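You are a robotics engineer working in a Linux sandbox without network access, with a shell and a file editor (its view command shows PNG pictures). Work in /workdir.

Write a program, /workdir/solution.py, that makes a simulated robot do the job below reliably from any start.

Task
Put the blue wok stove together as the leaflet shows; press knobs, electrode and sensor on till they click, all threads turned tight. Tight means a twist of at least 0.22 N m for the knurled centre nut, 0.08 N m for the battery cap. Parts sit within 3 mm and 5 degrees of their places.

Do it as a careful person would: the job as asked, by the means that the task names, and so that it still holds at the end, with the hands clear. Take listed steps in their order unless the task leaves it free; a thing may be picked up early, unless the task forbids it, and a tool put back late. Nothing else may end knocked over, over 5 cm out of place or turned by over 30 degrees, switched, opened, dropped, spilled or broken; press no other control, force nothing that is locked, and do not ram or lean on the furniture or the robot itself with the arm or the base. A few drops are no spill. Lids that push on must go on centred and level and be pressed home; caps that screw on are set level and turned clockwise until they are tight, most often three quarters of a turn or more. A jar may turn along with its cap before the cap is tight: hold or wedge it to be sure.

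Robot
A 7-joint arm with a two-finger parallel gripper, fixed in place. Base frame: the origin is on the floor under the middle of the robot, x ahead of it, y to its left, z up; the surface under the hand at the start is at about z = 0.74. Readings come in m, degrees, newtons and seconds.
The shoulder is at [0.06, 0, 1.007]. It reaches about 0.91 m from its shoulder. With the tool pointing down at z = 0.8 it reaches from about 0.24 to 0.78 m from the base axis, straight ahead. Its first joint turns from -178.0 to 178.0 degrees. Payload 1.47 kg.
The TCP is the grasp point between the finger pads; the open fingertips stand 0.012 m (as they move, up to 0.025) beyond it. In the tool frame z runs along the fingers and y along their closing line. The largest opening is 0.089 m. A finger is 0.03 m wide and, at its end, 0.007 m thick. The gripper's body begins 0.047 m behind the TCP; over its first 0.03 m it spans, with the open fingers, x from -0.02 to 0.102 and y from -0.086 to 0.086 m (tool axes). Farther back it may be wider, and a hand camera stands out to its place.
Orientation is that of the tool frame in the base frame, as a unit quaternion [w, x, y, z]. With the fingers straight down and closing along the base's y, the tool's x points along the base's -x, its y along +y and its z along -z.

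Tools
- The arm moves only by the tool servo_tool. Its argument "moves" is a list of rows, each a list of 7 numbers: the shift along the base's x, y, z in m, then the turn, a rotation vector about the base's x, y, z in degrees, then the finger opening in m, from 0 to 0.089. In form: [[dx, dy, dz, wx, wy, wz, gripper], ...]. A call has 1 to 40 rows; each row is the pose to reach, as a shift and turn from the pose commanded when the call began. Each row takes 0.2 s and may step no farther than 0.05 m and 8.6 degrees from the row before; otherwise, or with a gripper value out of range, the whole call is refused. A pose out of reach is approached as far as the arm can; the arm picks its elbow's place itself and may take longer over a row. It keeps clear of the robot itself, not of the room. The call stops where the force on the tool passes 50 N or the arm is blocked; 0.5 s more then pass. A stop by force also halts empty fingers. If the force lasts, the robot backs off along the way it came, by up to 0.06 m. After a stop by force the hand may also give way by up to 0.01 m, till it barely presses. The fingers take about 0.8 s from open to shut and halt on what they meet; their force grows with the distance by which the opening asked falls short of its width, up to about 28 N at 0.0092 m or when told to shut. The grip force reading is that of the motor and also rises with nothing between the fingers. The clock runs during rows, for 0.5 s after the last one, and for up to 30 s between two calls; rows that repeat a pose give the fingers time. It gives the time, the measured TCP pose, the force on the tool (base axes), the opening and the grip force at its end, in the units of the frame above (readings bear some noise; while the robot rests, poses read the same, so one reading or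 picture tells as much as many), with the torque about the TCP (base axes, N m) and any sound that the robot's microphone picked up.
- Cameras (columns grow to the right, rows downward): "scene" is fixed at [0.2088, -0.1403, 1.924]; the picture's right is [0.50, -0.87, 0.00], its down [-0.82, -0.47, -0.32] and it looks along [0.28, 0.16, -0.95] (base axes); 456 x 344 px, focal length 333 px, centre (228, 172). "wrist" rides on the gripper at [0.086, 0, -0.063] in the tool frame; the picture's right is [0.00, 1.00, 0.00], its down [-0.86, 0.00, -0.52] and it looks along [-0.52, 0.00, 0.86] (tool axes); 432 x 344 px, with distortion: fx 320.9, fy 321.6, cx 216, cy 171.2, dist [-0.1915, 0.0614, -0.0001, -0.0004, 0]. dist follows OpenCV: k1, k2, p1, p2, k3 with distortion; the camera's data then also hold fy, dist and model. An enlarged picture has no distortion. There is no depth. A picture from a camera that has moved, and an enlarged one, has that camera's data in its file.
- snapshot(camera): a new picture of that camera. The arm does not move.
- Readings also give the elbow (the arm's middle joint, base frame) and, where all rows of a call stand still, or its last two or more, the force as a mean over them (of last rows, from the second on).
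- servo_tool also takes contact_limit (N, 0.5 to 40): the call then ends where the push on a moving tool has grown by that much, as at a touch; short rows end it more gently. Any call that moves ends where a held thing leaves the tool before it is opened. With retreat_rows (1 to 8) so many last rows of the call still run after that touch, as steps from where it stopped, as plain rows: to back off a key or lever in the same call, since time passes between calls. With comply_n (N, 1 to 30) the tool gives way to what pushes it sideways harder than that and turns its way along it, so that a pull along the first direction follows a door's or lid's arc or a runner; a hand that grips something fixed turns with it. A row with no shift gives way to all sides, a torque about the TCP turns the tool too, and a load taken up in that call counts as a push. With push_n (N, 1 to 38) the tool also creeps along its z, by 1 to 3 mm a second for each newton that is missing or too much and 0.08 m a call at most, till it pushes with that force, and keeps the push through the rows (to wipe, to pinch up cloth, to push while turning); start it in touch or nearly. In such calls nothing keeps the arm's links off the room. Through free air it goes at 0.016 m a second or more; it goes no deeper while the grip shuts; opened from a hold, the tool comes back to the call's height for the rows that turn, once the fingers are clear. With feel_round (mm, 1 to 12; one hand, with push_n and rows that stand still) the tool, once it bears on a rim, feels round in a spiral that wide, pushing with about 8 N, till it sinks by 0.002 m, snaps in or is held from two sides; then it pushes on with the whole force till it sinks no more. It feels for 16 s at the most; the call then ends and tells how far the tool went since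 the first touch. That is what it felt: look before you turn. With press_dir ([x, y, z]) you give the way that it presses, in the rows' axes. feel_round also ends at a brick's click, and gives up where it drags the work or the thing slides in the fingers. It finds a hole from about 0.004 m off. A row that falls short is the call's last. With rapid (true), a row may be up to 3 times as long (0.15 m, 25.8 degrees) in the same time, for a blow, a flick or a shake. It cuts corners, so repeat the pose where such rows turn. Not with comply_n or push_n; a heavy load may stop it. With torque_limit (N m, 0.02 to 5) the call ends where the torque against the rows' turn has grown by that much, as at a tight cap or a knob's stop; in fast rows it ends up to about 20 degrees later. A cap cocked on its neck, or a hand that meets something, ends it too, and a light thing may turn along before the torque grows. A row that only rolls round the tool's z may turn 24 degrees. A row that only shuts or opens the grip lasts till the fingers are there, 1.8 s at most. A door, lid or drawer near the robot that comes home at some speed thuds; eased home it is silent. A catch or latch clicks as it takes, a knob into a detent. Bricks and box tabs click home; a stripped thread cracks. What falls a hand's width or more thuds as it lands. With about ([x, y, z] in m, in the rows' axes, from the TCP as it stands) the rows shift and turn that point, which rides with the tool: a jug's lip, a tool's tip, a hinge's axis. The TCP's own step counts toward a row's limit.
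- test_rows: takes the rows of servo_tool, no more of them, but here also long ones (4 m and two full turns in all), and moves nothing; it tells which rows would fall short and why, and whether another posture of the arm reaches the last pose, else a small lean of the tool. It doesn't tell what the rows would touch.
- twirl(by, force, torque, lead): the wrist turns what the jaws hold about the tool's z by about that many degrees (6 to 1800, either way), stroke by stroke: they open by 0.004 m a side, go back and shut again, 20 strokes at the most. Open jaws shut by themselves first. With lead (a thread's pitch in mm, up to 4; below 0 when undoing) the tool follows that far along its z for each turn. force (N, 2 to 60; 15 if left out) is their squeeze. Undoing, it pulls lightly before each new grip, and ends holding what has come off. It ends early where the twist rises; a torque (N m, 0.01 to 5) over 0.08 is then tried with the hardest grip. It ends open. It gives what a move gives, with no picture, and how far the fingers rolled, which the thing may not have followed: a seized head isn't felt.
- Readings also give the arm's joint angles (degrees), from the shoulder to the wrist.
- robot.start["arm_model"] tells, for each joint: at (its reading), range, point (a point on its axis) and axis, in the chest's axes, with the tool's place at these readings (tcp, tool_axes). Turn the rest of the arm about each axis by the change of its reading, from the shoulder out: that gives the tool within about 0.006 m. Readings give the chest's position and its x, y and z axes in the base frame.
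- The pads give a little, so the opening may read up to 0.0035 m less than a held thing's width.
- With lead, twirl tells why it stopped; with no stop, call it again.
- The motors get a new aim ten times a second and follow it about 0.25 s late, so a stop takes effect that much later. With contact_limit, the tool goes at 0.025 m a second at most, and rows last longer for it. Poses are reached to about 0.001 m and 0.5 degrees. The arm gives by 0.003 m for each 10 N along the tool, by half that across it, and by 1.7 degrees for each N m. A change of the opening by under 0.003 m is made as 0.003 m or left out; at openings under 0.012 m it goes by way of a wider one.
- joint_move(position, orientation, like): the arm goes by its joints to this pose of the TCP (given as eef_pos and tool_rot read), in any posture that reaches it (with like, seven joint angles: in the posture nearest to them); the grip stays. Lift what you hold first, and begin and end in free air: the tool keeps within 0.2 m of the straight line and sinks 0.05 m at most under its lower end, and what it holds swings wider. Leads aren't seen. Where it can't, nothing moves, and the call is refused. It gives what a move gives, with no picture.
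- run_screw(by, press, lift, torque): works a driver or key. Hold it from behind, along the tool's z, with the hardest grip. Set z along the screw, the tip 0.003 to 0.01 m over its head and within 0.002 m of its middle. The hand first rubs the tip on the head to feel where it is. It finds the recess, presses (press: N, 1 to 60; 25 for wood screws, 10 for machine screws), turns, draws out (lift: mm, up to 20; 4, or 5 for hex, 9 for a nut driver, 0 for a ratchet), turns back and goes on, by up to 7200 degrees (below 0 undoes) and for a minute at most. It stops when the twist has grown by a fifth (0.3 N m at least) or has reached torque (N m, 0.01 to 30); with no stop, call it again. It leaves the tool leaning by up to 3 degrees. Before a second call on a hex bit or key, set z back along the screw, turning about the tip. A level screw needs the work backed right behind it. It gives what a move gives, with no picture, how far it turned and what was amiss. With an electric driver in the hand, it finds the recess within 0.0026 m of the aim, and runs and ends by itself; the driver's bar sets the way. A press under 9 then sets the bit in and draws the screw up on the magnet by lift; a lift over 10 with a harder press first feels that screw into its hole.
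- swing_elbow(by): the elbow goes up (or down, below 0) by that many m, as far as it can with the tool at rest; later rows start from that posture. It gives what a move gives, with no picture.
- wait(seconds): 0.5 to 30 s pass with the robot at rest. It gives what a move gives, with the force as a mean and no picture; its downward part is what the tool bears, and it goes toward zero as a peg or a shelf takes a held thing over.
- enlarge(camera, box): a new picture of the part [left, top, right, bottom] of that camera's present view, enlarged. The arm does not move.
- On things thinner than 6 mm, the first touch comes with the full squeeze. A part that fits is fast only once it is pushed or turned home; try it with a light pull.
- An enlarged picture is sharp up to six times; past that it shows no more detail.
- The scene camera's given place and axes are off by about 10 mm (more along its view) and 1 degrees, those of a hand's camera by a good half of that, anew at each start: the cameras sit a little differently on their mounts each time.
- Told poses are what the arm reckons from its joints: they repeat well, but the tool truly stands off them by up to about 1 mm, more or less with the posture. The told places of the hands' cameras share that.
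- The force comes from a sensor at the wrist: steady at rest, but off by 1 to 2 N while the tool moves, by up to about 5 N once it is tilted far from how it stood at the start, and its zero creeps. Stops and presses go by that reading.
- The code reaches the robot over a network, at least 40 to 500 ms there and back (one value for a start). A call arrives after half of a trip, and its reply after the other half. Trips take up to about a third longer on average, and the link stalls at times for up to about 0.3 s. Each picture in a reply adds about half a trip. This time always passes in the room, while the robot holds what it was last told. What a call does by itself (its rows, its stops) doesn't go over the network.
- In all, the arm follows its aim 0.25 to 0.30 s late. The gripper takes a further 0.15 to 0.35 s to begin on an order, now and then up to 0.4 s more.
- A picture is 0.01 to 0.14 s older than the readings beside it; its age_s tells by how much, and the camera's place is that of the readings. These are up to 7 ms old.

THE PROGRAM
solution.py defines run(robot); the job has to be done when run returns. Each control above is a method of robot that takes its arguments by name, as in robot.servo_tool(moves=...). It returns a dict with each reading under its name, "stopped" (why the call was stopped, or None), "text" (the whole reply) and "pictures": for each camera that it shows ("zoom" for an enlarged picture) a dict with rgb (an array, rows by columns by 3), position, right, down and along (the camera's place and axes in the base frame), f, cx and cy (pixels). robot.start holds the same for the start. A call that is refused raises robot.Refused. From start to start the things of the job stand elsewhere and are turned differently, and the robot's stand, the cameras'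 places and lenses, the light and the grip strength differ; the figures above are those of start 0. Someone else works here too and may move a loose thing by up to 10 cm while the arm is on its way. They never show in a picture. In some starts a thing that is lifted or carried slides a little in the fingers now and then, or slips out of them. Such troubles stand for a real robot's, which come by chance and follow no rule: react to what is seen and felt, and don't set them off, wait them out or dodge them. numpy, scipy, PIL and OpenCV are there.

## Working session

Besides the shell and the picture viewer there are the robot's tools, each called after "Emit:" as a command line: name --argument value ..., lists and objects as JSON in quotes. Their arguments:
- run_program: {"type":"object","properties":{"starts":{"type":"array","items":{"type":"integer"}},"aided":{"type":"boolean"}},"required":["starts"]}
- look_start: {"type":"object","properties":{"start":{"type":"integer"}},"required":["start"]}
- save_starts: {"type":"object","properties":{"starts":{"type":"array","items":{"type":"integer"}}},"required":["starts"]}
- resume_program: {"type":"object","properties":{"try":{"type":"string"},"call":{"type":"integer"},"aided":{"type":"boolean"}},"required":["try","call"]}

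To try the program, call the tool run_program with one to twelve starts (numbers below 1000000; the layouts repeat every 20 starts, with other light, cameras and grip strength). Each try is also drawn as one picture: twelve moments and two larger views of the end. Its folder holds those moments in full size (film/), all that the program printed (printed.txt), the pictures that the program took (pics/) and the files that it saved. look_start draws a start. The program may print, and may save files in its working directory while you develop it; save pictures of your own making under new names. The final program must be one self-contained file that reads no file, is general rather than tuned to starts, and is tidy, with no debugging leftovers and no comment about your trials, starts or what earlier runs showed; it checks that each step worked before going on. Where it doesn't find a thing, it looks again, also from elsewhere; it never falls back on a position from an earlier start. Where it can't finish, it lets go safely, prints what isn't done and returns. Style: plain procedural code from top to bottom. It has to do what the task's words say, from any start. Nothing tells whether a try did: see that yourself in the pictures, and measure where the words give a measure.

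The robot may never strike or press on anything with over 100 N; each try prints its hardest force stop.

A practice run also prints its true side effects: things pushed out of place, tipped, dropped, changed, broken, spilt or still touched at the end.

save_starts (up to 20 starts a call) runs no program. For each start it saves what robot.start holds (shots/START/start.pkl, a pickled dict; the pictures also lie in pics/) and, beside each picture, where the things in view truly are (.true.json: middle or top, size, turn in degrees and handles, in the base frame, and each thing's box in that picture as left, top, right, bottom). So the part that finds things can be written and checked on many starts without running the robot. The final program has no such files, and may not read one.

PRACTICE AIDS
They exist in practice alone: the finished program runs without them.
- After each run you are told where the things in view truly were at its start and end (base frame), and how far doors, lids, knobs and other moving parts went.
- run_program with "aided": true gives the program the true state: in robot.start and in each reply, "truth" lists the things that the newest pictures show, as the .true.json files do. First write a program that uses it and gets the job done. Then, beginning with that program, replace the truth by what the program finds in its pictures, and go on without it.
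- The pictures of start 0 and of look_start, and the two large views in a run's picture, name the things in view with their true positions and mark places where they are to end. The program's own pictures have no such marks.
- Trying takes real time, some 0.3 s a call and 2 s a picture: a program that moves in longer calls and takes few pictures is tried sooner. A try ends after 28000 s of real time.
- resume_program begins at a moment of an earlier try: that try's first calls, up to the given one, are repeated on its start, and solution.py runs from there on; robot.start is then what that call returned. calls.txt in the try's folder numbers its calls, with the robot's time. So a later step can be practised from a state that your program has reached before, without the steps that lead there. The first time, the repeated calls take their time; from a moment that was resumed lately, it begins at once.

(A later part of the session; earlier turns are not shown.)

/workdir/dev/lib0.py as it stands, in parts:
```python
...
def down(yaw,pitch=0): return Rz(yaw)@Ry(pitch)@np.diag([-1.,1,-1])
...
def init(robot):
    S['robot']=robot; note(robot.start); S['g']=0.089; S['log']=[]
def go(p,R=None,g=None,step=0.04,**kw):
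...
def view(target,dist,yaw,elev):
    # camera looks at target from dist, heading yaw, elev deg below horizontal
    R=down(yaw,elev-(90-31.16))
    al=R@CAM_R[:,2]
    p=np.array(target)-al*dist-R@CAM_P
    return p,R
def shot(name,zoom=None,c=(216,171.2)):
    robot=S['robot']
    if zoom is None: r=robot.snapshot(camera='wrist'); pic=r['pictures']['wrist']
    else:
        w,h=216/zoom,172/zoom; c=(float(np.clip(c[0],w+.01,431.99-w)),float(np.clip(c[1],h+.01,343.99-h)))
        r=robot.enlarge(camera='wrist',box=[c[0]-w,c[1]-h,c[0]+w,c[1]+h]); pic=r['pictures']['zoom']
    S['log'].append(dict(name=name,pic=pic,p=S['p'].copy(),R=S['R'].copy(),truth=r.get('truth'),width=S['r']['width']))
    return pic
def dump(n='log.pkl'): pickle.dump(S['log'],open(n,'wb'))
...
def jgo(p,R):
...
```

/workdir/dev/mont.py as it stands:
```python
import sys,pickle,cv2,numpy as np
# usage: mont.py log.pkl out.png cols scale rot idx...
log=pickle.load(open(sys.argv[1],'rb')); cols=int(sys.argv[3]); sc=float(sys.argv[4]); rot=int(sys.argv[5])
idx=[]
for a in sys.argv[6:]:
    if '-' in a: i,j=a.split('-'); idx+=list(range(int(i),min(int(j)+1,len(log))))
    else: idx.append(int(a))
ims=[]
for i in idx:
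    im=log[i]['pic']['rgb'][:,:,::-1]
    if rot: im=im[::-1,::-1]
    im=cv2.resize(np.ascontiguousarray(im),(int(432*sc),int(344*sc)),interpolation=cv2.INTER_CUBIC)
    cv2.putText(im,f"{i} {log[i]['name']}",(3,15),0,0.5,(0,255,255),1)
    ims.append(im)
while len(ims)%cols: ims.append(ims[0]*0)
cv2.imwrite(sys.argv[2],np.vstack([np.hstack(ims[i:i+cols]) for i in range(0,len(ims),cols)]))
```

View /workdir/tmp/a.png

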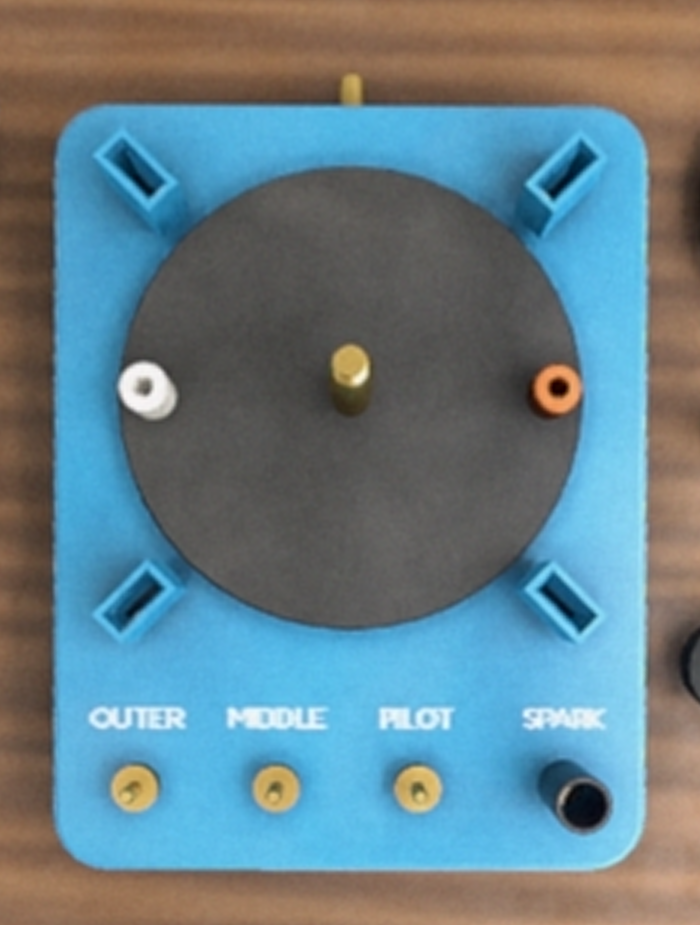

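```bash
cd /workdir; cat > dev/m1.py <<'E'
import pickle,numpy as np,cv2
np.set_printoptions(precision=5,suppress=True,linewidth=150)
for run in ('005','006','007'):
  log=pickle.load(open(f'runs/{run}_start0/log.pkl','rb'))
  last=None
  for e in log:
    if last is not None and np.allclose(last,e['p'],atol=.002): continue
    last=e['p']; w=e['pic']; R=e['R']
    C=np.array([w['right'],w['down'],w['along']]).T
    print(run,e['p'],C.T@(e['p']-w['position'])*1000,(R.T@C).T.ravel()[[0,2,4,6,7]])
E
python3 dev/m1.py
```

```text
005 [0.4496 0.0501 1.0501] [ 0.7776  41.58769 99.50187] [-0.0024   0.0011  -0.00148 -0.51599 -0.00225]
005 [0.5382 0.0294 1.045 ] [ 0.68537 42.2441  99.24901] [ 0.00033  0.00093  0.00077 -0.51841 -0.00068]
005 [0.4195 0.0304 1.0249] [ 1.02582 41.18014 99.47574] [ 0.00161 -0.001    0.00085 -0.51346  0.00166]
005 [ 0.4701 -0.0413  1.0241] [ 0.02997 41.68657 99.80806] [-0.00153  0.00177 -0.00033 -0.51681 -0.00228]
006 [0.4433 0.0947 1.0251] [ 1.38808 40.89088 99.40679] [ 0.00028  0.00137  0.00089 -0.51725 -0.00098]
006 [0.5541 0.1245 1.0255] [ 0.78249 40.37908 98.33313] [-0.00269  0.00016 -0.00219 -0.51792 -0.00155]
006 [0.6045 0.0294 0.9998] [-0.2699  40.00782 98.72484] [ 0.0012   0.0005   0.0012  -0.51663  0.0001 ]
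006 [ 0.5543 -0.0641  1.0254] [-1.17518 41.42221 99.29038] [ 0.00224  0.00016  0.00198 -0.51676  0.00102]
006 [ 0.4431 -0.0348  1.0248] [-0.26635 41.40892 99.73619] [ 0.00198 -0.00082  0.00131 -0.51603  0.00179]
006 [ 0.5204 -0.1764  0.9464] [-1.02568 40.44916 99.11976] [-0.00192  0.00069 -0.00135 -0.51696 -0.00161]
007 [0.5275 0.3364 1.034 ] [-0.8246  41.74523 99.55377] [ 0.00121 -0.00049  0.00074 -0.51668  0.0011 ]
007 [0.5489 0.2111 1.0123] [-1.06874 41.41499 99.45583] [-0.0019   0.0022  -0.0005  -0.51711 -0.00295]
007 [0.4452 0.3907 1.0121] [ 1.01239 41.10646 99.58638] [-0.00093 -0.00038 -0.001   -0.51736 -0.00018]
007 [0.3344 0.4842 0.9145] [ 1.18751 40.54418 99.4121 ] [ 0.00051 -0.00131 -0.00017 -0.51522  0.00137]
007 [ 0.5004 -0.2949  1.0341] [ 1.07873 40.21444 99.0376 ] [-0.00113 -0.0006  -0.00123 -0.51704 -0.00003]
007 [ 0.5    -0.1695  1.0124] [ 0.59888 40.01283 98.91527] [-0.00193  0.00074 -0.00123 -0.51701 -0.00169]
007 [ 0.604  -0.2417  1.0124] [-0.58099 39.63405 98.72551] [ 0.00147 -0.00148  0.0005  -0.51623  0.00197]
007 [ 0.4448 -0.3758  1.0122] [-0.53526 41.50134 99.65155] [ 0.00098  0.0008   0.00125 -0.51691 -0.00032]
007 [ 0.3678 -0.0504  0.9375] [ 1.65237 40.66568 98.17853] [-0.00289  0.00111 -0.0019  -0.51773 -0.00245]
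```

```bash
cd /workdir; cat > dev/met.py <<'E'
import pickle,numpy as np,cv2
from scipy.spatial.transform import Rotation as Rot
from scipy.optimize import least_squares
np.set_printoptions(precision=3,suppress=True,linewidth=170)
def told(pic): return np.array([pic['right'],pic['down'],pic['along']]).T, np.array(pic['position'])
def ortho(C):
    u,_,v=np.linalg.svd(C); return u@v
def proj(pic,C,c,P):
    v=(P-c)@C
    return v[:,:2]/v[:,2:]*pic['f']+[pic['cx'],pic['cy']]
def circ(x,y,z,r,n=48,a0=0,a1=360):
    a=np.radians(np.linspace(a0,a1,n,endpoint=False))
    return np.c_[x+r*np.cos(a),y+r*np.sin(a),np.full(n,z)],np.c_[-np.sin(a),np.cos(a),0*a]
def seg(A,B,n=10):
    A=np.array(A,float);B=np.array(B,float);t=(np.arange(n)+.5)/n*.8+.1
    return A+(B-A)*t[:,None],np.tile((B-A)/np.linalg.norm(B-A),(n,1))
def rectg(x,y,z,ang,a,b):
    u=np.array([np.cos(ang),np.sin(ang),0]);v=np.array([-u[1],u[0],0]);c=np.array([x,y,z])
    K=[c+u*a+v*b,c-u*a+v*b,c-u*a-v*b,c+u*a-v*b]
    S=[seg(K[i],K[(i+1)%4],12 if i%2==0 else 6) for i in range(4)]
    return cat(S)
def cat(S): return np.vstack([s[0] for s in S]),np.vstack([s[1] for s in S])
def normals(pic,C,c,P,T):
    uv=proj(pic,C,c,P); t=proj(pic,C,c,P+T*1e-4)-uv; t/=np.linalg.norm(t,axis=1)[:,None]+1e-12
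    return uv,np.c_[t[:,1],-t[:,0]]
def smooth(pic,s=0.9):
    if 'sm' not in pic: pic['sm']=cv2.GaussianBlur(pic['rgb'].astype('f4'),(0,0),s)
    return pic['sm']
def find(pic,uv,n,L):
    im=smooth(pic); s=np.arange(-L-1,L+1.01,0.5); t=np.c_[-n[:,1],n[:,0]]
    pr=0
    for k in (-1.5,0,1.5):
        Q=(uv[:,None]+t[:,None]*k+n[:,None]*s[None,:,None]-0.5).astype('f4')
        pr=pr+cv2.remap(im,Q[...,0],Q[...,1],cv2.INTER_LINEAR,borderMode=cv2.BORDER_REPLICATE)/3
    g=np.linalg.norm(pr[:,2:]-pr[:,:-2],axis=2); s=s[1:-1]
    pk=(g[:,1:-1]>=g[:,2:])&(g[:,1:-1]>=g[:,:-2])
    sc=np.where(pk,np.sqrt(g[:,1:-1])*np.exp(-0.5*(s[1:-1]/(0.7*L))**2),0)
    i=sc.argmax(1)+1; r=np.arange(len(uv))
    a,b,c=g[r,i-1],g[r,i],g[r,i+1]
    d=s[i]+0.25*(a-c)/np.minimum(a-2*b+c,-1e-6)
    H,W=im.shape[:2]
    ok=(sc.max(1)>0)&(b>3)&(uv[:,0]>3)&(uv[:,0]<W-3)&(uv[:,1]>3)&(uv[:,1]<H-3)
    return uv+n*d[:,None],ok,b
def shift(pic,uv,n,R=60):
    im=cv2.GaussianBlur(pic['rgb'].astype('f4'),(0,0),1.6)
    gx=cv2.Sobel(im,cv2.CV_32F,1,0)/8; gy=cv2.Sobel(im,cv2.CV_32F,0,1)/8
    p=400
    xx,xy,yy=[np.pad((a*b).sum(2),p) for a,b in ((gx,gx),(gx,gy),(gy,gy))]
    acc=0
    for (u,v),(a,b) in zip(np.round(uv-.5).astype(int)+p,n):
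        if min(u,v)<R or v+R+1>xx.shape[0] or u+R+1>xx.shape[1]: continue
        sl=np.s_[v-R:v+R+1,u-R:u+R+1]
        acc=acc+np.minimum(np.sqrt(np.maximum(a*a*xx[sl]+2*a*b*xy[sl]+b*b*yy[sl],0)),8)
    j,i=np.unravel_index(acc.argmax(),acc.shape)
    return np.array([i-R,j-R]),acc.max()/len(uv)
def draw(pic,uv,sc=1,col=(255,0,255),im=None):
    if im is None: im=cv2.resize(pic['rgb'][:,:,::-1],(int(432*sc),int(344*sc)),interpolation=cv2.INTER_CUBIC) if pic['rgb'].shape[1]==432 else cv2.resize(pic['rgb'][:,:,::-1],None,fx=sc,fy=sc)
    for u,v in uv*sc:
        if abs(u)<5000 and abs(v)<5000: cv2.circle(im,(int(round((u-.5)*16)),int(round((v-.5)*16))),12,col,-1,cv2.LINE_AA,4)
    return im
def mont(ims,cols,out):
    h=max(i.shape[0] for i in ims);w=max(i.shape[1] for i in ims)
    ims=[np.pad(i,((0,h-i.shape[0]),(0,w-i.shape[1]),(0,0))) for i in ims]
    while len(ims)%cols: ims.append(ims[0]*0)
    cv2.imwrite(out,np.vstack([np.hstack(ims[i:i+cols]) for i in range(0,len(ims),cols)]))
E
cat > dev/m2.py <<'E'
import sys; sys.path.insert(0,'dev')
from met import *
log=pickle.load(open('runs/005_start0/log.pkl','rb'))[6:42]+pickle.load(open('runs/006_start0/log.pkl','rb'))
O=np.array([0.561,0.030,0.74])
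G={'stud':[0,0,103,5],'white':[0,80,61,9],'orange':[0,-80,61,9],'tube':[-156,-85,71,11.2],'v1':[-156,-27,42,9],'v2':[-156,29,42,9],'v3':[-156,85,42,9]}
for k,a in zip(('s1','s2','s3','s4'),(225,135,45,-45)): G[k]=[114*np.cos(np.radians(a)),114*np.sin(np.radians(a)),62,a]
def model(k,g):
    if k[0]=='s' and k!='stud': P,T=cat([rectg(*g[:3],np.radians(g[3]),12.5,5),rectg(*g[:3],np.radians(g[3]),15.5,8)])
    else: P,T=circ(*g)
    return P/1000+O,T
obs=[];vid=-1;last=None
for e in log:
    if last is None or not np.allclose(last,e['p'],atol=.002): vid+=1; last=e['p']
    if e['name'] in G:
        pic=e['pic']; C,c=told(pic); P,T=model(e['name'],G[e['name']])
        uv,n=normals(pic,C,c,P,T); d,sc=shift(pic,uv,n,70)
        e['d']=d; e['vid']=vid; e['ctr']=proj(pic,C,c,np.array([G[e['name']][:3]])/1000+O)[0]+d; obs.append(e)
keys=list(G)
def res(x):
    out=[]
    for e in obs:
        C,c=told(e['pic']); c=c+C@x[:3]/1000; C=C@Rot.from_rotvec(x[3:6],degrees=True).as_matrix()
        i=keys.index(e['name']); P=x[6+3*i:9+3*i][None]/1000+O
        out.append(proj(e['pic'],C,c,P)[0]-e['ctr'])
    return np.concatenate(out)
x=least_squares(res,np.r_[np.zeros(6),np.ravel([G[k][:3] for k in keys])],loss='cauchy',f_scale=4).x
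print(x[:6]); 
for i,k in enumerate(keys): print(k,x[6+3*i:9+3*i])
r=res(x).reshape(-1,2)
for v in range(vid+1): print(v,[ (e['name'],*np.round(q).astype(int).tolist()) for e,q in zip(obs,r) if e['vid']==v])
pickle.dump((obs,x,keys),open('tmp/m2.pkl','wb'))
E
python3 dev/m2.py
```

```text
[ 0.587 -0.567 -2.103  0.063 -0.195 -0.065]
stud [ -1.693  -0.579 104.993]
white [-1.705 77.047 64.899]
orange [ -1.952 -78.373  64.503]
tube [-156.26   -85.951   73.239]
v1 [-156.32   -27.397   47.789]
v2 [-156.358   28.729   47.685]
v3 [-156.185   84.346   47.699]
s1 [-82.136 -80.659  68.045]
s2 [-81.815  79.629  67.937]
s3 [78.744 79.821 67.762]
s4 [ 77.808 -80.681  68.398]
0 [('stud', -1, -2), ('white', -2, 1), ('orange', -1, 1), ('tube', 0, -1), ('v1', -2, 0), ('v3', 0, 0), ('s1', -1, 0), ('s2', 7, -12), ('s3', 0, 1), ('s4', 0, -2)]
1 [('stud', 0, 1), ('white', 1, -1), ('orange', 0, 0), ('tube', 0, -1), ('v1', -1, 1), ('v3', 0, 0), ('s1', 0, 1), ('s2', 0, -2), ('s3', -1, -1), ('s4', 0, -1)]
2 [('stud', 0, -1), ('white', 3, 1), ('orange', 2, 1), ('tube', 0, 0), ('v1', 0, 1), ('v3', 0, -2), ('s1', 1, -4), ('s2', -2, 0), ('s3', 1, 1), ('s4', 4, 2)]
3 [('stud', 0, 0), ('white', 1, -2), ('orange', 0, 1), ('tube', 0, 0), ('v1', 0, -1), ('v2', 0, -1), ('v3', 1, 0), ('s1', 1, 1), ('s2', 0, 0), ('s3', 1, 0), ('s4', 2, 0)]
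4 [('stud', 0, 1), ('white', 2, 1), ('orange', 0, 0), ('tube', 0, 1), ('v1', 1, 0), ('v2', 0, -1), ('v3', -2, 2), ('s1', 0, 0), ('s2', 1, 2), ('s3', 8, -12), ('s4', -2, 2)]
5 [('stud', -3, -1), ('white', 1, 1), ('orange', 1, 0), ('tube', 0, 1), ('v1', 0, 1), ('v2', 1, 1), ('v3', -1, -2), ('s1', -2, 0), ('s2', 0, 0), ('s3', 1, 1), ('s4', 8, 16)]
6 [('stud', -2, 1), ('white', -2, 0), ('orange', 0, 1), ('tube', -2, 0), ('v1', -1, -1), ('v2', 0, -1), ('v3', 0, 1), ('s1', -4, 3), ('s2', -2, 0), ('s3', 2, 0), ('s4', -5, -6)]
7 [('stud', -1, -2), ('white', 0, 0), ('orange', 0, 0), ('tube', 0, -1), ('v1', 1, 0), ('v2', 0, 1), ('v3', -1, 1), ('s1', -1, 1), ('s2', 1, 0), ('s3', 0, 0), ('s4', 2, 0)]
8 [('stud', 0, 1), ('white', 49, 28), ('orange', 1, -2), ('tube', -3, 0), ('v1', 2, 0), ('v2', 1, 1), ('v3', -1, -1), ('s1', 5, -2), ('s2', -1, 0), ('s3', 0, -1), ('s4', -5, 0)]
```

```bash
cd /workdir; cat > dev/m3.py <<'E'
import sys; sys.path.insert(0,'dev')
from met import *
obs,x0,keys=pickle.load(open('tmp/m2.pkl','rb'))
O=np.array([0.561,0.030,0.74])
pos={k:x0[6+3*i:9+3*i] for i,k in enumerate(keys)}
par={'cam':x0[:6].copy()}
for k in keys: par[k]=pos[k][:2].copy()
par.update(studz=[105.],studr=[5.],sockz=[64.7],sockr=[9.],sockin=[4.4],tubez=[73.2],tuber=[11.2],tubein=[9.],vz=[47.7],vr=[9.],stz=[63.],str_=[2.],sz=[68.],sab=[12.5,5,15.5,8],yaw=[0.])
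for v in range(1,9): par[f'view{v}']=np.zeros(6)
names=list(par); sizes=[len(par[k]) for k in names]
def unp(x):
    o={};i=0
    for k,s in zip(names,sizes): o[k]=x[i:i+s]; i+=s
    return o
def model(k,p):
    x,y=p[k]
    if k=='stud': S=[circ(x,y,p['studz'][0],p['studr'][0])]
    elif k in('white','orange'): S=[circ(x,y,p['sockz'][0],p['sockr'][0])]+([circ(x,y,p['sockz'][0],p['sockin'][0],24)] if k=='orange' else [])
    elif k=='tube': S=[circ(x,y,p['tubez'][0],p['tuber'][0]),circ(x,y,p['tubez'][0],p['tubein'][0])]
    elif k[0]=='v': S=[circ(x,y,p['vz'][0],p['vr'][0]),circ(x,y,p['stz'][0],p['str_'][0],16)]
    else:
        a=np.radians(dict(s1=225,s2=135,s3=45,s4=-45)[k]+p['yaw'][0]); s=p['sab']
        S=[rectg(x,y,p['sz'][0],a,s[0],s[1]),rectg(x,y,p['sz'][0],a,s[2],s[3])]
    P,T=cat(S); return P/1000+O,T
def cam(e,p):
    C,c=told(e['pic']); d=p['cam']+p.get(f"view{e['vid']}",0)
    return C@Rot.from_rotvec(d[3:6],degrees=True).as_matrix(),c+C@d[:3]/1000
x=np.concatenate([par[k] for k in names])
for L in (8,6,4,3,3,2):
    p=unp(x); M=[]
    for e in obs:
        uv,n=normals(e['pic'],*cam(e,p),*model(e['name'],p)); q,ok,b=find(e['pic'],uv,n,L); M.append((q,n,ok))
    def res(x):
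        p=unp(x); mod={k:model(k,p)[0] for k in keys}
        return np.concatenate([((proj(e['pic'],*cam(e,p),mod[e['name']])-q)*n).sum(1)[ok] for e,(q,n,ok) in zip(obs,M)]+[p[f'view{v}']*[3,3,3,20,20,20] for v in range(1,9)])
    s=least_squares(res,x,loss='cauchy',f_scale=L/5,max_nfev=8); x=s.x
    print(L,np.median(abs(s.fun)))
p=unp(x)
for k in names: print(k,p[k]-(p['stud'] if k in keys and k!='stud' else 0))
ims=[]
for e in obs:
    if e['vid'] in (3,8): ims.append(draw(e['pic'],proj(e['pic'],*cam(e,p),model(e['name'],p)[0]),.9))
mont([ims[i] for i in (0,1,2,3,4,7,11,12,13,14,15,18)],4,'tmp/a.png')
pickle.dump(p,open('tmp/m3.pkl','wb'))
E
time python3 dev/m3.py
```

```text
8 0.41498466635303843
6 0.19316312460618557
4 0.16493498525978312
3 0.1598423921887778
3 0.1607631980197579
2 0.15093158076347274
cam [ 0.249 -1.369 -3.962  0.005 -0.18  -0.113]
stud [-1.584 -0.539]
white [ 0.025 78.232]
orange [ -0.084 -78.143]
tube [-155.475  -86.086]
v1 [-155.446  -26.932]
v2 [-155.403   29.192]
v3 [-155.371   85.335]
s1 [-80.893 -80.721]
s2 [-80.792  80.889]
s3 [80.849 80.808]
s4 [ 80.726 -80.822]
studz [104.731]
studr [5.006]
sockz [64.511]
sockr [9.071]
sockin [4.115]
tubez [73.305]
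tuber [10.744]
tubein [8.751]
vz [47.24]
vr [9.061]
stz [61.254]
str_ [2.011]
sz [67.363]
sab [12.09   5.066 14.686  7.666]
yaw [-0.034]
view1 [ 0.359 -0.012  0.01   0.018 -0.029 -0.02 ]
view2 [ 0.303  0.317  0.157  0.036  0.022 -0.012]
view3 [ 0.13  -0.141 -0.066 -0.008  0.011 -0.004]
view4 [ 0.204 -0.055 -0.099 -0.034  0.003 -0.013]
view5 [ 0.006 -0.021  0.029 -0.02   0.018  0.   ]
view6 [ 0.092  0.353 -0.099  0.006  0.009  0.005]
view7 [0.257 0.024 0.021 0.011 0.008 0.001]
view8 [ 0.034 -0.01   0.13   0.021  0.02   0.025]
real	0m23.785s
user	0m27.784s
sys	0m0.455s
```

View /workdir/tmp/a.png

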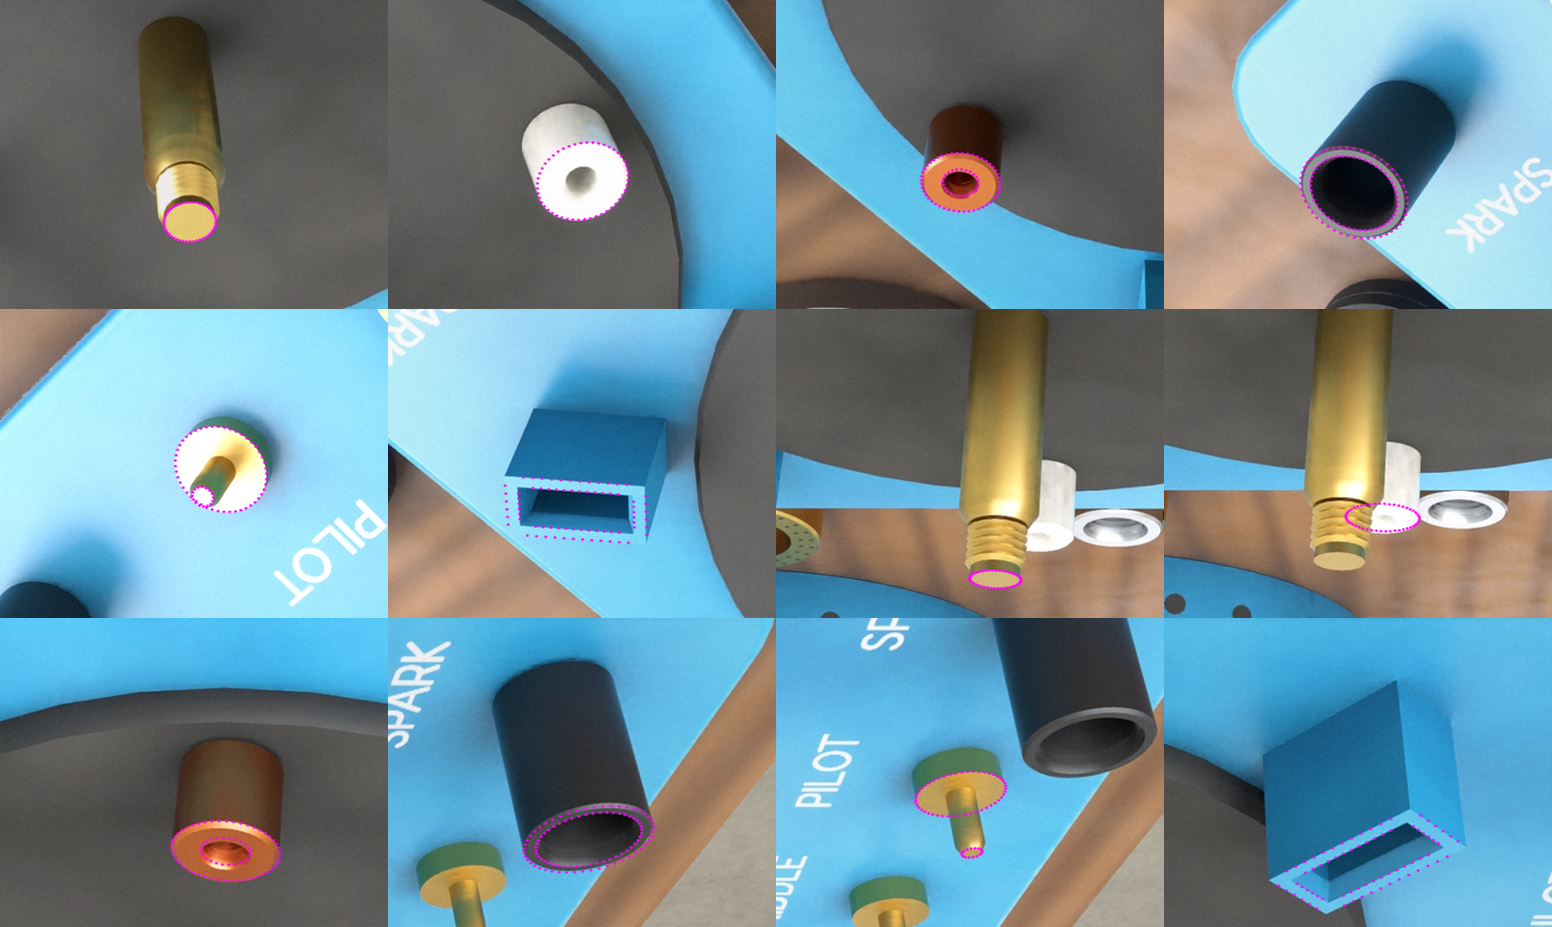

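```bash
cd /workdir; cat > dev/m4.py <<'E'
import sys; sys.path.insert(0,'dev')
from met import *
from scipy.ndimage import maximum_filter
log=pickle.load(open('runs/007_start0/log.pkl','rb'))
d=np.array([0.4,-1.3,-3.2,0.005,-0.18,-0.113])
def cam(pic):
    C,c=told(pic); return C@Rot.from_rotvec(d[3:6],degrees=True).as_matrix(),c+C@d[:3]/1000
Pp={'pan':((425,277),[(18,66)]),'collar':((546,216),[(18,14),(18,9.8)]),'large':((417,441),[(26,60),(26,47)]),'small':((668,218),[(20,27.5),(20,19)]),'shield':((689,395),[(60,97)]),
 'burner':((652,-185),[(28,17),(28,8)]),'cap':((450,-138),[(14,21)]),'batt':((553,-138),[(49,7)]),'nut':((543,-247),[(21,10),(14,16.5)]),'bcap':((523,-339),[(34,11.5)]),'knob':((346,-223),[(20,16.5)])}
maps=[]
for k,(xy,cs) in Pp.items():
    E=[e for e in log if e['name']==k]
    def model(x): return cat([circ(x[0]/1000,x[1]/1000,.74+(x[2]+z)/1000,(r+x[3+i])/1000) for i,(z,r) in enumerate(cs)])
    x=np.r_[xy,1,np.zeros(len(cs))].astype(float)
    for L in (14,10,6,4,3,2):
        M=[]
        for e in E:
            uv,n=normals(e['pic'],*cam(e['pic']),*model(x)); q,ok,b=find(e['pic'],uv,n,max(2,L*e['pic']['f']/1900)); M.append((q,n,ok))
        res=lambda x:np.concatenate([((proj(e['pic'],*cam(e['pic']),model(x)[0])-q)*n).sum(1)[ok] for e,(q,n,ok) in zip(E,M)])
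        s=least_squares(res,x,loss='cauchy',f_scale=L/5); x=s.x
    print(k,x[:2]-xy,x[2:],np.median(abs(s.fun)).round(2))
    R0=max(r for z,r in cs)+3 if k not in('burner','nut','bcap') else {'burner':64,'nut':19,'bcap':18}[k]; Z0=max(z for z,r in cs)+5
    st=0.25
    rr=np.arange(1,R0,st); zz=np.arange(-2,Z0,st); a=np.radians(np.arange(0,360,6))
    acc=0
    for e in E:
        pic=e['pic']; C,c=cam(pic); im=smooth(pic,.8); gx=cv2.Sobel(im,cv2.CV_32F,1,0)/8; gy=cv2.Sobel(im,cv2.CV_32F,0,1)/8
        Z,R,A=np.meshgrid(zz,rr,a,indexing='ij')
        P=np.c_[(x[0]+R*np.cos(A)).ravel(),(x[1]+R*np.sin(A)).ravel(),740+Z.ravel()]/1000; T=np.c_[-np.sin(A).ravel(),np.cos(A).ravel(),0*A.ravel()]
        uv,n=normals(pic,C,c,P,T); sh=(len(zz),-1)
        u=(uv[:,0]-.5).astype('f4').reshape(sh); v=(uv[:,1]-.5).astype('f4').reshape(sh)
        g=np.linalg.norm(cv2.remap(gx,u,v,1).reshape(-1,3)*n[:,:1]+cv2.remap(gy,u,v,1).reshape(-1,3)*n[:,1:],axis=1)
        acc=acc+np.sqrt(g).reshape(Z.shape).mean(2)/len(E)
    pk=np.argwhere((acc==maximum_filter(acc,5)))
    pk=sorted(pk,key=lambda t:-acc[tuple(t)])[:8]
    print('   (z,r,s)',[(float(zz[i]),float(rr[j]),round(float(acc[i,j]),1)) for i,j in pk])
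    m=cv2.applyColorMap((acc[::-1]/acc.max()*255).astype('u1'),cv2.COLORMAP_JET); f=min(470/m.shape[1],330/m.shape[0]); m=cv2.resize(m,None,fx=f,fy=f); cv2.putText(m,k,(3,15),0,.5,(255,255,255)); maps.append(m)
mont(maps,4,'tmp/a.png')
E
time python3 dev/m4.py
```

```text
pan [-0.981 -0.318] [ 0.863 -0.311] 0.3
   (z,r,s) [(4.25, 8.75, 8.5), (18.75, 65.75, 8.0), (19.0, 62.5, 5.3), (2.5, 60.5, 3.9), (3.75, 60.75, 3.9), (8.75, 63.0, 3.8), (18.5, 1.0, 3.8), (-0.75, 63.25, 3.6)]
collar [-0.591 -0.112] [1.253 0.207 0.407] 0.12
   (z,r,s) [(19.25, 10.25, 7.5), (19.25, 14.25, 6.1), (18.25, 15.0, 5.8), (14.25, 15.0, 3.4), (15.5, 8.5, 3.1), (17.25, 8.75, 3.1), (11.75, 9.5, 3.0), (9.75, 7.75, 2.9)]
large [-0.527 -0.063] [1.019 0.546 0.067] 0.27
   (z,r,s) [(27.0, 47.0, 7.1), (26.25, 61.0, 5.9), (20.0, 55.75, 3.0), (17.0, 53.5, 2.8), (18.5, 58.5, 2.7), (13.75, 50.25, 2.7), (9.0, 46.0, 2.6), (5.5, 42.75, 2.5)]
small [-0.54  -0.206] [ 1.249 -0.279 -0.108] 0.17
   (z,r,s) [(21.0, 19.0, 7.1), (20.0, 27.75, 5.4), (21.25, 27.25, 4.8), (23.25, 26.5, 3.2), (17.5, 20.5, 2.9), (16.5, 17.5, 2.8), (21.75, 21.5, 2.8), (18.75, 24.25, 2.7)]
shield [-0.53  -0.519] [0.679 0.679] 0.25
   (z,r,s) [(61.25, 93.5, 5.3), (60.5, 97.75, 5.1), (0.25, 96.5, 3.7), (31.5, 1.0, 2.9), (16.25, 98.5, 2.7), (23.0, 98.0, 2.7), (21.75, 97.75, 2.7), (51.0, 90.75, 2.6)]
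burner [-0.453 -0.835] [1.154 0.274 0.536] 0.31
   (z,r,s) [(29.25, 8.5, 7.3), (12.25, 60.75, 4.7), (28.0, 17.5, 4.5), (16.0, 45.5, 3.8), (23.25, 8.5, 3.4), (23.0, 6.5, 3.2), (17.75, 18.25, 3.1), (17.5, 7.25, 2.9)]
cap [-0.591 -0.495] [-0.156  0.008] 0.46
   (z,r,s) [(14.0, 21.0, 4.1), (2.25, 21.25, 2.3), (9.75, 22.0, 2.2), (10.5, 21.75, 2.2), (12.0, 22.75, 2.0), (5.0, 23.25, 1.7), (-1.5, 19.25, 1.6), (17.0, 23.0, 1.6)]
batt [-0.065 -0.575] [0.792 0.159] 0.45
   (z,r,s) [(50.0, 7.25, 7.2), (1.75, 7.0, 2.7), (45.25, 1.75, 2.6), (35.25, 7.25, 2.6), (47.0, 2.25, 2.3), (49.0, 1.75, 2.3), (31.5, 2.75, 2.2), (43.25, 5.75, 2.1)]
nut [-0.903 -0.559] [ 1.075 -0.483 -0.229] 0.39
   (z,r,s) [(15.25, 16.25, 6.3), (22.0, 9.5, 5.7), (18.75, 11.25, 4.2), (20.25, 11.0, 4.2), (16.25, 11.25, 3.8), (15.0, 11.0, 3.7), (11.75, 10.75, 3.0), (8.5, 17.0, 2.5)]
bcap [-0.599 -0.745] [ 1.034 -0.491] 0.27
   (z,r,s) [(35.0, 11.0, 4.3), (32.0, 14.5, 4.3), (1.0, 14.5, 2.5), (20.0, 15.25, 2.3), (21.5, 15.0, 2.3), (24.5, 15.25, 2.2), (17.75, 15.0, 2.1), (15.75, 15.0, 2.1)]
knob [-1.159 -0.388] [ 0.844 -0.478] 0.25
   (z,r,s) [(20.75, 16.0, 4.9), (1.5, 16.75, 2.5), (17.75, 16.75, 2.4), (11.5, 17.0, 1.9), (6.75, 17.0, 1.9), (2.5, 3.25, 1.7), (1.5, 4.25, 1.6), (-0.5, 1.25, 1.6)]
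real	0m23.770s
user	0m25.582s
sys	0m3.843s
```

```bash
cd /workdir; cat dev/lib0.py > solution.py; cat >> solution.py <<'E'
def run(robot):
    init(robot)
    go([0.45,0.05,1.05],down(0))
    s0=np.array([0.644,-0.34,0.803])
    jgo([0.45,0.0,1.1],down(-90))
    for yaw,el,d in [(-105,35,0.30),(-105,58.84,0.30),(-150,50,0.30),(-60,50,0.30),(-195,58.84,0.3),(-105,85,0.3)]:
        if jgo(*view(s0,d,yaw,el)):
            shot('rack',1.5,proj(s0)); shot('sup',2.6,proj(s0)); shot('suptop',3.2,proj(s0+[0,0,.035]))
    s0=np.array([0.45,-0.269,0.776]); s1=np.array([0.454,-0.319,0.776])
    for yaw,el,d in [(-180,58.84,0.22),(-120,58.84,0.22),(-50,58.84,0.22),(-170,30,0.25)]:
        if jgo(*view((s0+s1)/2,d,yaw,el)):
            shot('holder',1.5); shot('elec',3.5,proj(s0)); shot('sens',3.5,proj(s1))
    dump()
E
```

```text
(no output)
```

Emit:
run_program --starts '[0]' --aided true

```text
start 0: the program ran to its end; ended at 34 s after 33 calls; force stops 0; side effects: none; picture: runs/008_start0/film.png
truly, at the start (base frame, m): wok stove body middle [0.534, 0.03, 0.792], turned -90.0 degrees; drip pan middle [0.425, 0.277, 0.749], turned -9.0 degrees; air collar middle [0.546, 0.216, 0.749], turned -117.0 degrees; burner body middle [0.652, -0.185, 0.754], turned -91.0 degrees; large flame ring middle [0.417, 0.441, 0.753], turned 102.0 degrees; small flame ring middle [0.668, 0.218, 0.75], turned -83.0 degrees; burner cap middle [0.45, -0.138, 0.748], turned 16.0 degrees; wind shield middle [0.689, 0.395, 0.77], turned 23.0 degrees; igniter battery middle [0.553, -0.138, 0.765], turned -33.0 degrees; pan support middle [0.644, -0.34, 0.803], turned -15.0 degrees; pan support middle [0.635, -0.375, 0.803], turned -15.0 degrees; pan support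 middle [0.625, -0.409, 0.803], turned -15.0 degrees; pan support middle [0.616, -0.444, 0.803], turned -15.0 degrees; knurled centre nut middle [0.543, -0.247, 0.75], turned -177.0 degrees; battery cap middle [0.523, -0.339, 0.757], turned 107.0 degrees; valve knob middle [0.346, -0.223, 0.751], turned 158.0 degrees
truly, at the end (base frame, m): wok stove body middle [0.534, 0.03, 0.792], turned -90.0 degrees; drip pan middle [0.425, 0.277, 0.749], turned -9.0 degrees; air collar middle [0.546, 0.216, 0.749], turned -117.0 degrees; large flame ring middle [0.417, 0.441, 0.753], turned 102.0 degrees; small flame ring middle [0.668, 0.218, 0.75], turned -83.0 degrees; burner cap middle [0.45, -0.138, 0.748], turned 16.0 degrees; wind shield middle [0.689, 0.395, 0.77], turned 23.0 degrees; pan support middle [0.644, -0.34, 0.803], turned -15.0 degrees; pan support middle [0.635, -0.375, 0.803], turned -15.0 degrees; pan support middle [0.625, -0.409, 0.803], turned -15.0 degrees; pan support middle [0.616, -0.444, 0.803], turned -15.0 degrees; knurled centre nut middle [0.543, -0.247, 0.75], turned -177.0 degrees; spark electrode middle [0.45, -0.269, 0.776], turned -86.0 degrees; flame sensor middle [0.454, -0.319, 0.776], turned -86.0 degrees; battery cap middle [0.523, -0.339, 0.757], turned 107.0 degrees; valve knob middle [0.346, -0.223, 0.751], turned 158.0 degrees
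go [0.45 0.05 1.05] err [0.3 0.  0.1] [-0.11  0.11 -0.11] None [77.5, -34.2, -54.1, 119.0, -27.2, 83.4, -148.1] [-0.4, 0.3, -0.2]
jgo [0.45 0.   1.1 ] err [ 0.2  0.  -0.6] [-0.    0.16  0.  ] None [0.7, -16.8, -0.6, 112.4, -0.1, 84.3, -89.9] [-0.3, 0.1, -0.1] 3.9
jgo [ 0.6807 -0.2032  0.9522] err [ 0.2 -0.1 -0.4] [ 0.08 -0.25 -0.  ] None [-8.6, 40.4, -2.1, 64.5, -23.0, 78.4, -80.0] [-0.1, 0.2, -0.3] 6.1
jgo [ 0.6619 -0.2731  0.9967] err [-0.6 -0.3  0.5] [ 0.07 -0.09  0.11] None [-26.7, 43.4, 4.8, 49.5, -3.4, 87.3, -98.0] [-0.2, 0.3, 0.0] 9.4
refused it found no way there; nothing moved
jgo [ 0.5949 -0.255   0.9838] err [-0.   0.5 -0.1] [-0.14  0.12  0.06] None [-28.3, 17.7, 5.3, 93.6, -7.6, 61.8, -140.0] [-0.2, -0.1, -0.2] 13.3
refused it found no way there; nothing moved
refused it found no way there; nothing moved
jgo [ 0.4798 -0.294   0.9013] err [-0.3 -0.1  0.4] [ 0.23 -0.11  0.11] None [-34.5, 11.9, -0.5, 113.3, -0.1, 54.7, -34.8] [0.2, -0.1, 0.1] 18.8
jgo [ 0.4659 -0.2699  0.9013] err [ 0.2 -0.1  0.2] [-0.11  0.2  -0.1 ] None [-37.7, 7.5, 4.1, 119.2, -0.5, 53.2, -93.4] [0.2, -0.1, 0.1] 22.6
jgo [ 0.4341 -0.2727  0.9013] err [-0.5 -0.3  0.2] [-0.16  0.2   0.05] None [-41.5, 3.2, 5.3, 124.6, -0.1, 52.2, -166.1] [0.3, 0.2, -0.2] 26.8
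jgo [ 0.5611 -0.2748  0.8873] err [ 0.6  0.5 -0.2] [ 0.13  0.03 -0.1 ] None [-20.7, 46.8, -2.4, 61.6, -13.5, 96.1, -31.3] [0.2, 0.0, 0.0] 32.1
```

```bash
cd /workdir; python3 dev/mont.py runs/008_start0/log.pkl tmp/a.png 5 0.9 1 0-29
```

```text
(no output)
```

View /workdir/tmp/a.png

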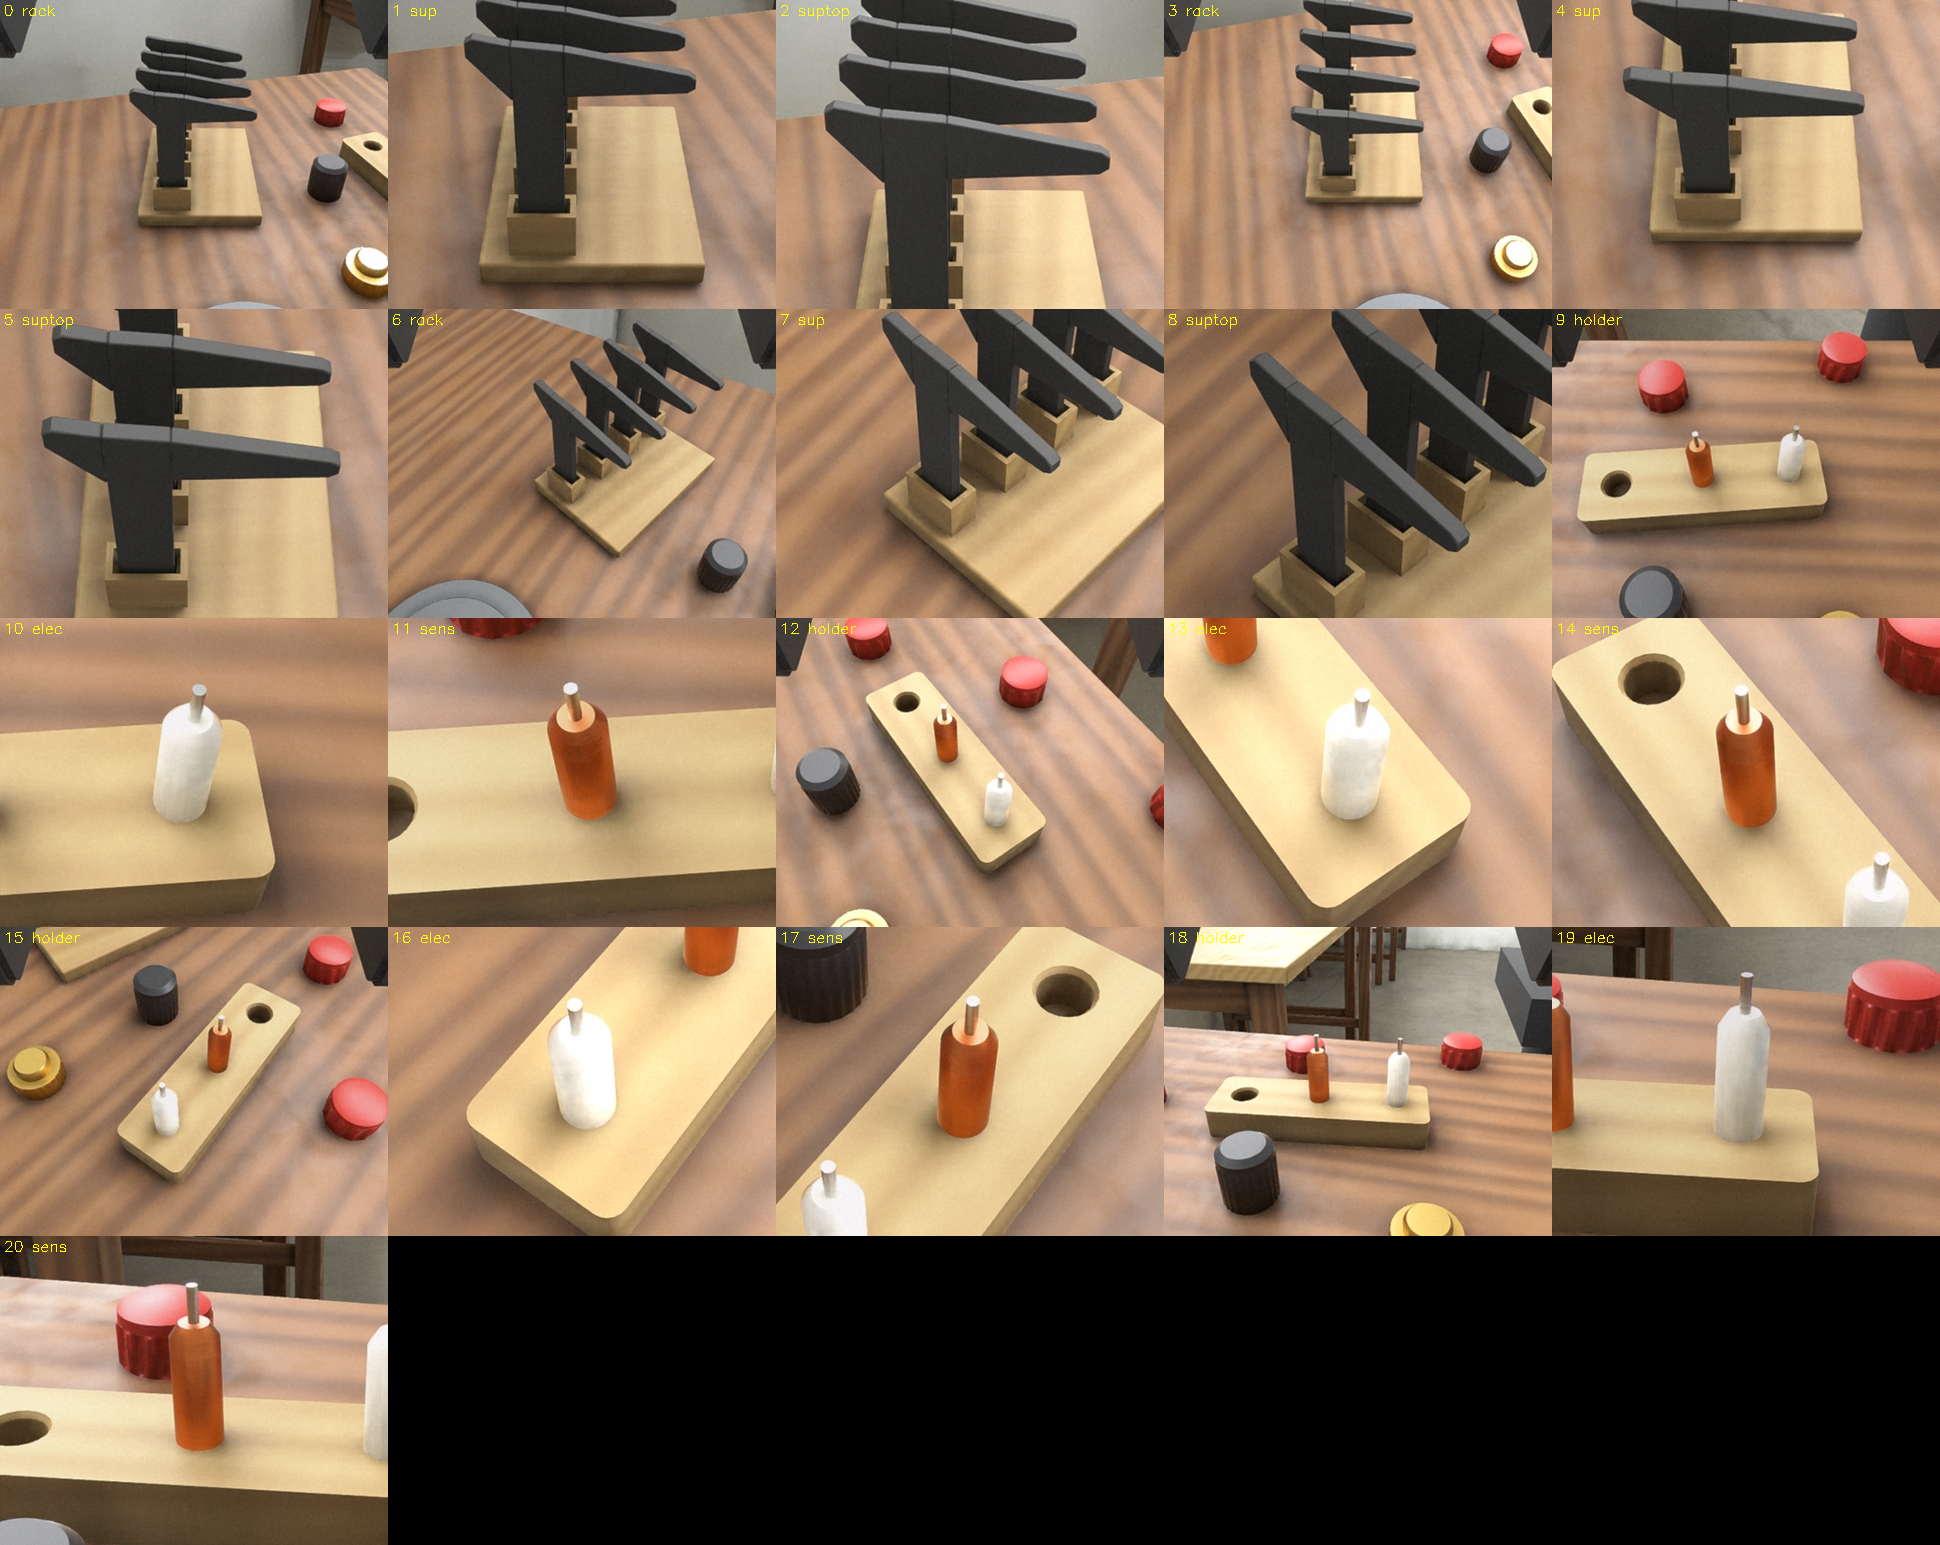

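```bash
cd /workdir; cat > dev/m5.py <<'E'
import sys; sys.path.insert(0,'dev')
from met import *
log=pickle.load(open('runs/008_start0/log.pkl','rb'))
d=np.array([0.4,-1.3,-3.2,0.005,-0.18,-0.113])
def cam(pic):
    C,c=told(pic); return C@Rot.from_rotvec(d[3:6],degrees=True).as_matrix(),c+C@d[:3]/1000-[-.0006,-.0004,.0011]
def rect(pic,O,u,v,a0,a1,b0,b1,k):
    A,B=np.meshgrid(np.arange(a0,a1,1/k),np.arange(b1,b0,-1/k))
    P=np.array(O)+(A.ravel()[:,None]*u+B.ravel()[:,None]*v)/1000
    uv=(proj(pic,*cam(pic),P)-.5).astype('f4')
    im=cv2.remap(pic['rgb'],uv[:,0].reshape(A.shape),uv[:,1].reshape(A.shape),cv2.INTER_CUBIC)[:,:,::-1]
    im=(255*(im/255.)**.7).astype('u1').copy()
    for a in range(a0//10*10,a1,10):
        for b in range(b0//10*10,b1+1,10): cv2.circle(im,(int((a-a0)*k),int((b1-b)*k)),1,(0,0,255),-1)
        cv2.putText(im,str(a),(int((a-a0)*k),12),0,.4,(0,255,255))
    for b in range(b0//10*10,b1,10): cv2.putText(im,str(b),(0,int((b1-b)*k)),0,.4,(0,255,255))
    return im
a=np.radians(-15); u=np.array([np.cos(a),np.sin(a),0]); w=np.array([-u[1],u[0],0]); z=np.array([0,0,1.])
O=np.array([0.644,-0.34,0.74])+w*0.003
ims=[rect(log[i]['pic'],O,u,z,-60,60,0,125,6) for i in (1,)]
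pic=log[20]['pic']; r=np.array(pic['right']); r[2]=0
ims.append(rect(pic,[0.454,-0.319,0.74],r,z,-20,20,10,70,12))
ims.append(rect(log[0]['pic'],np.array([0.644,-0.34,0.752]),u,w,-70,70,-150,40,4))
mont(ims,3,'tmp/a.png')
E
python3 dev/m5.py
```

```text
(no output)
```

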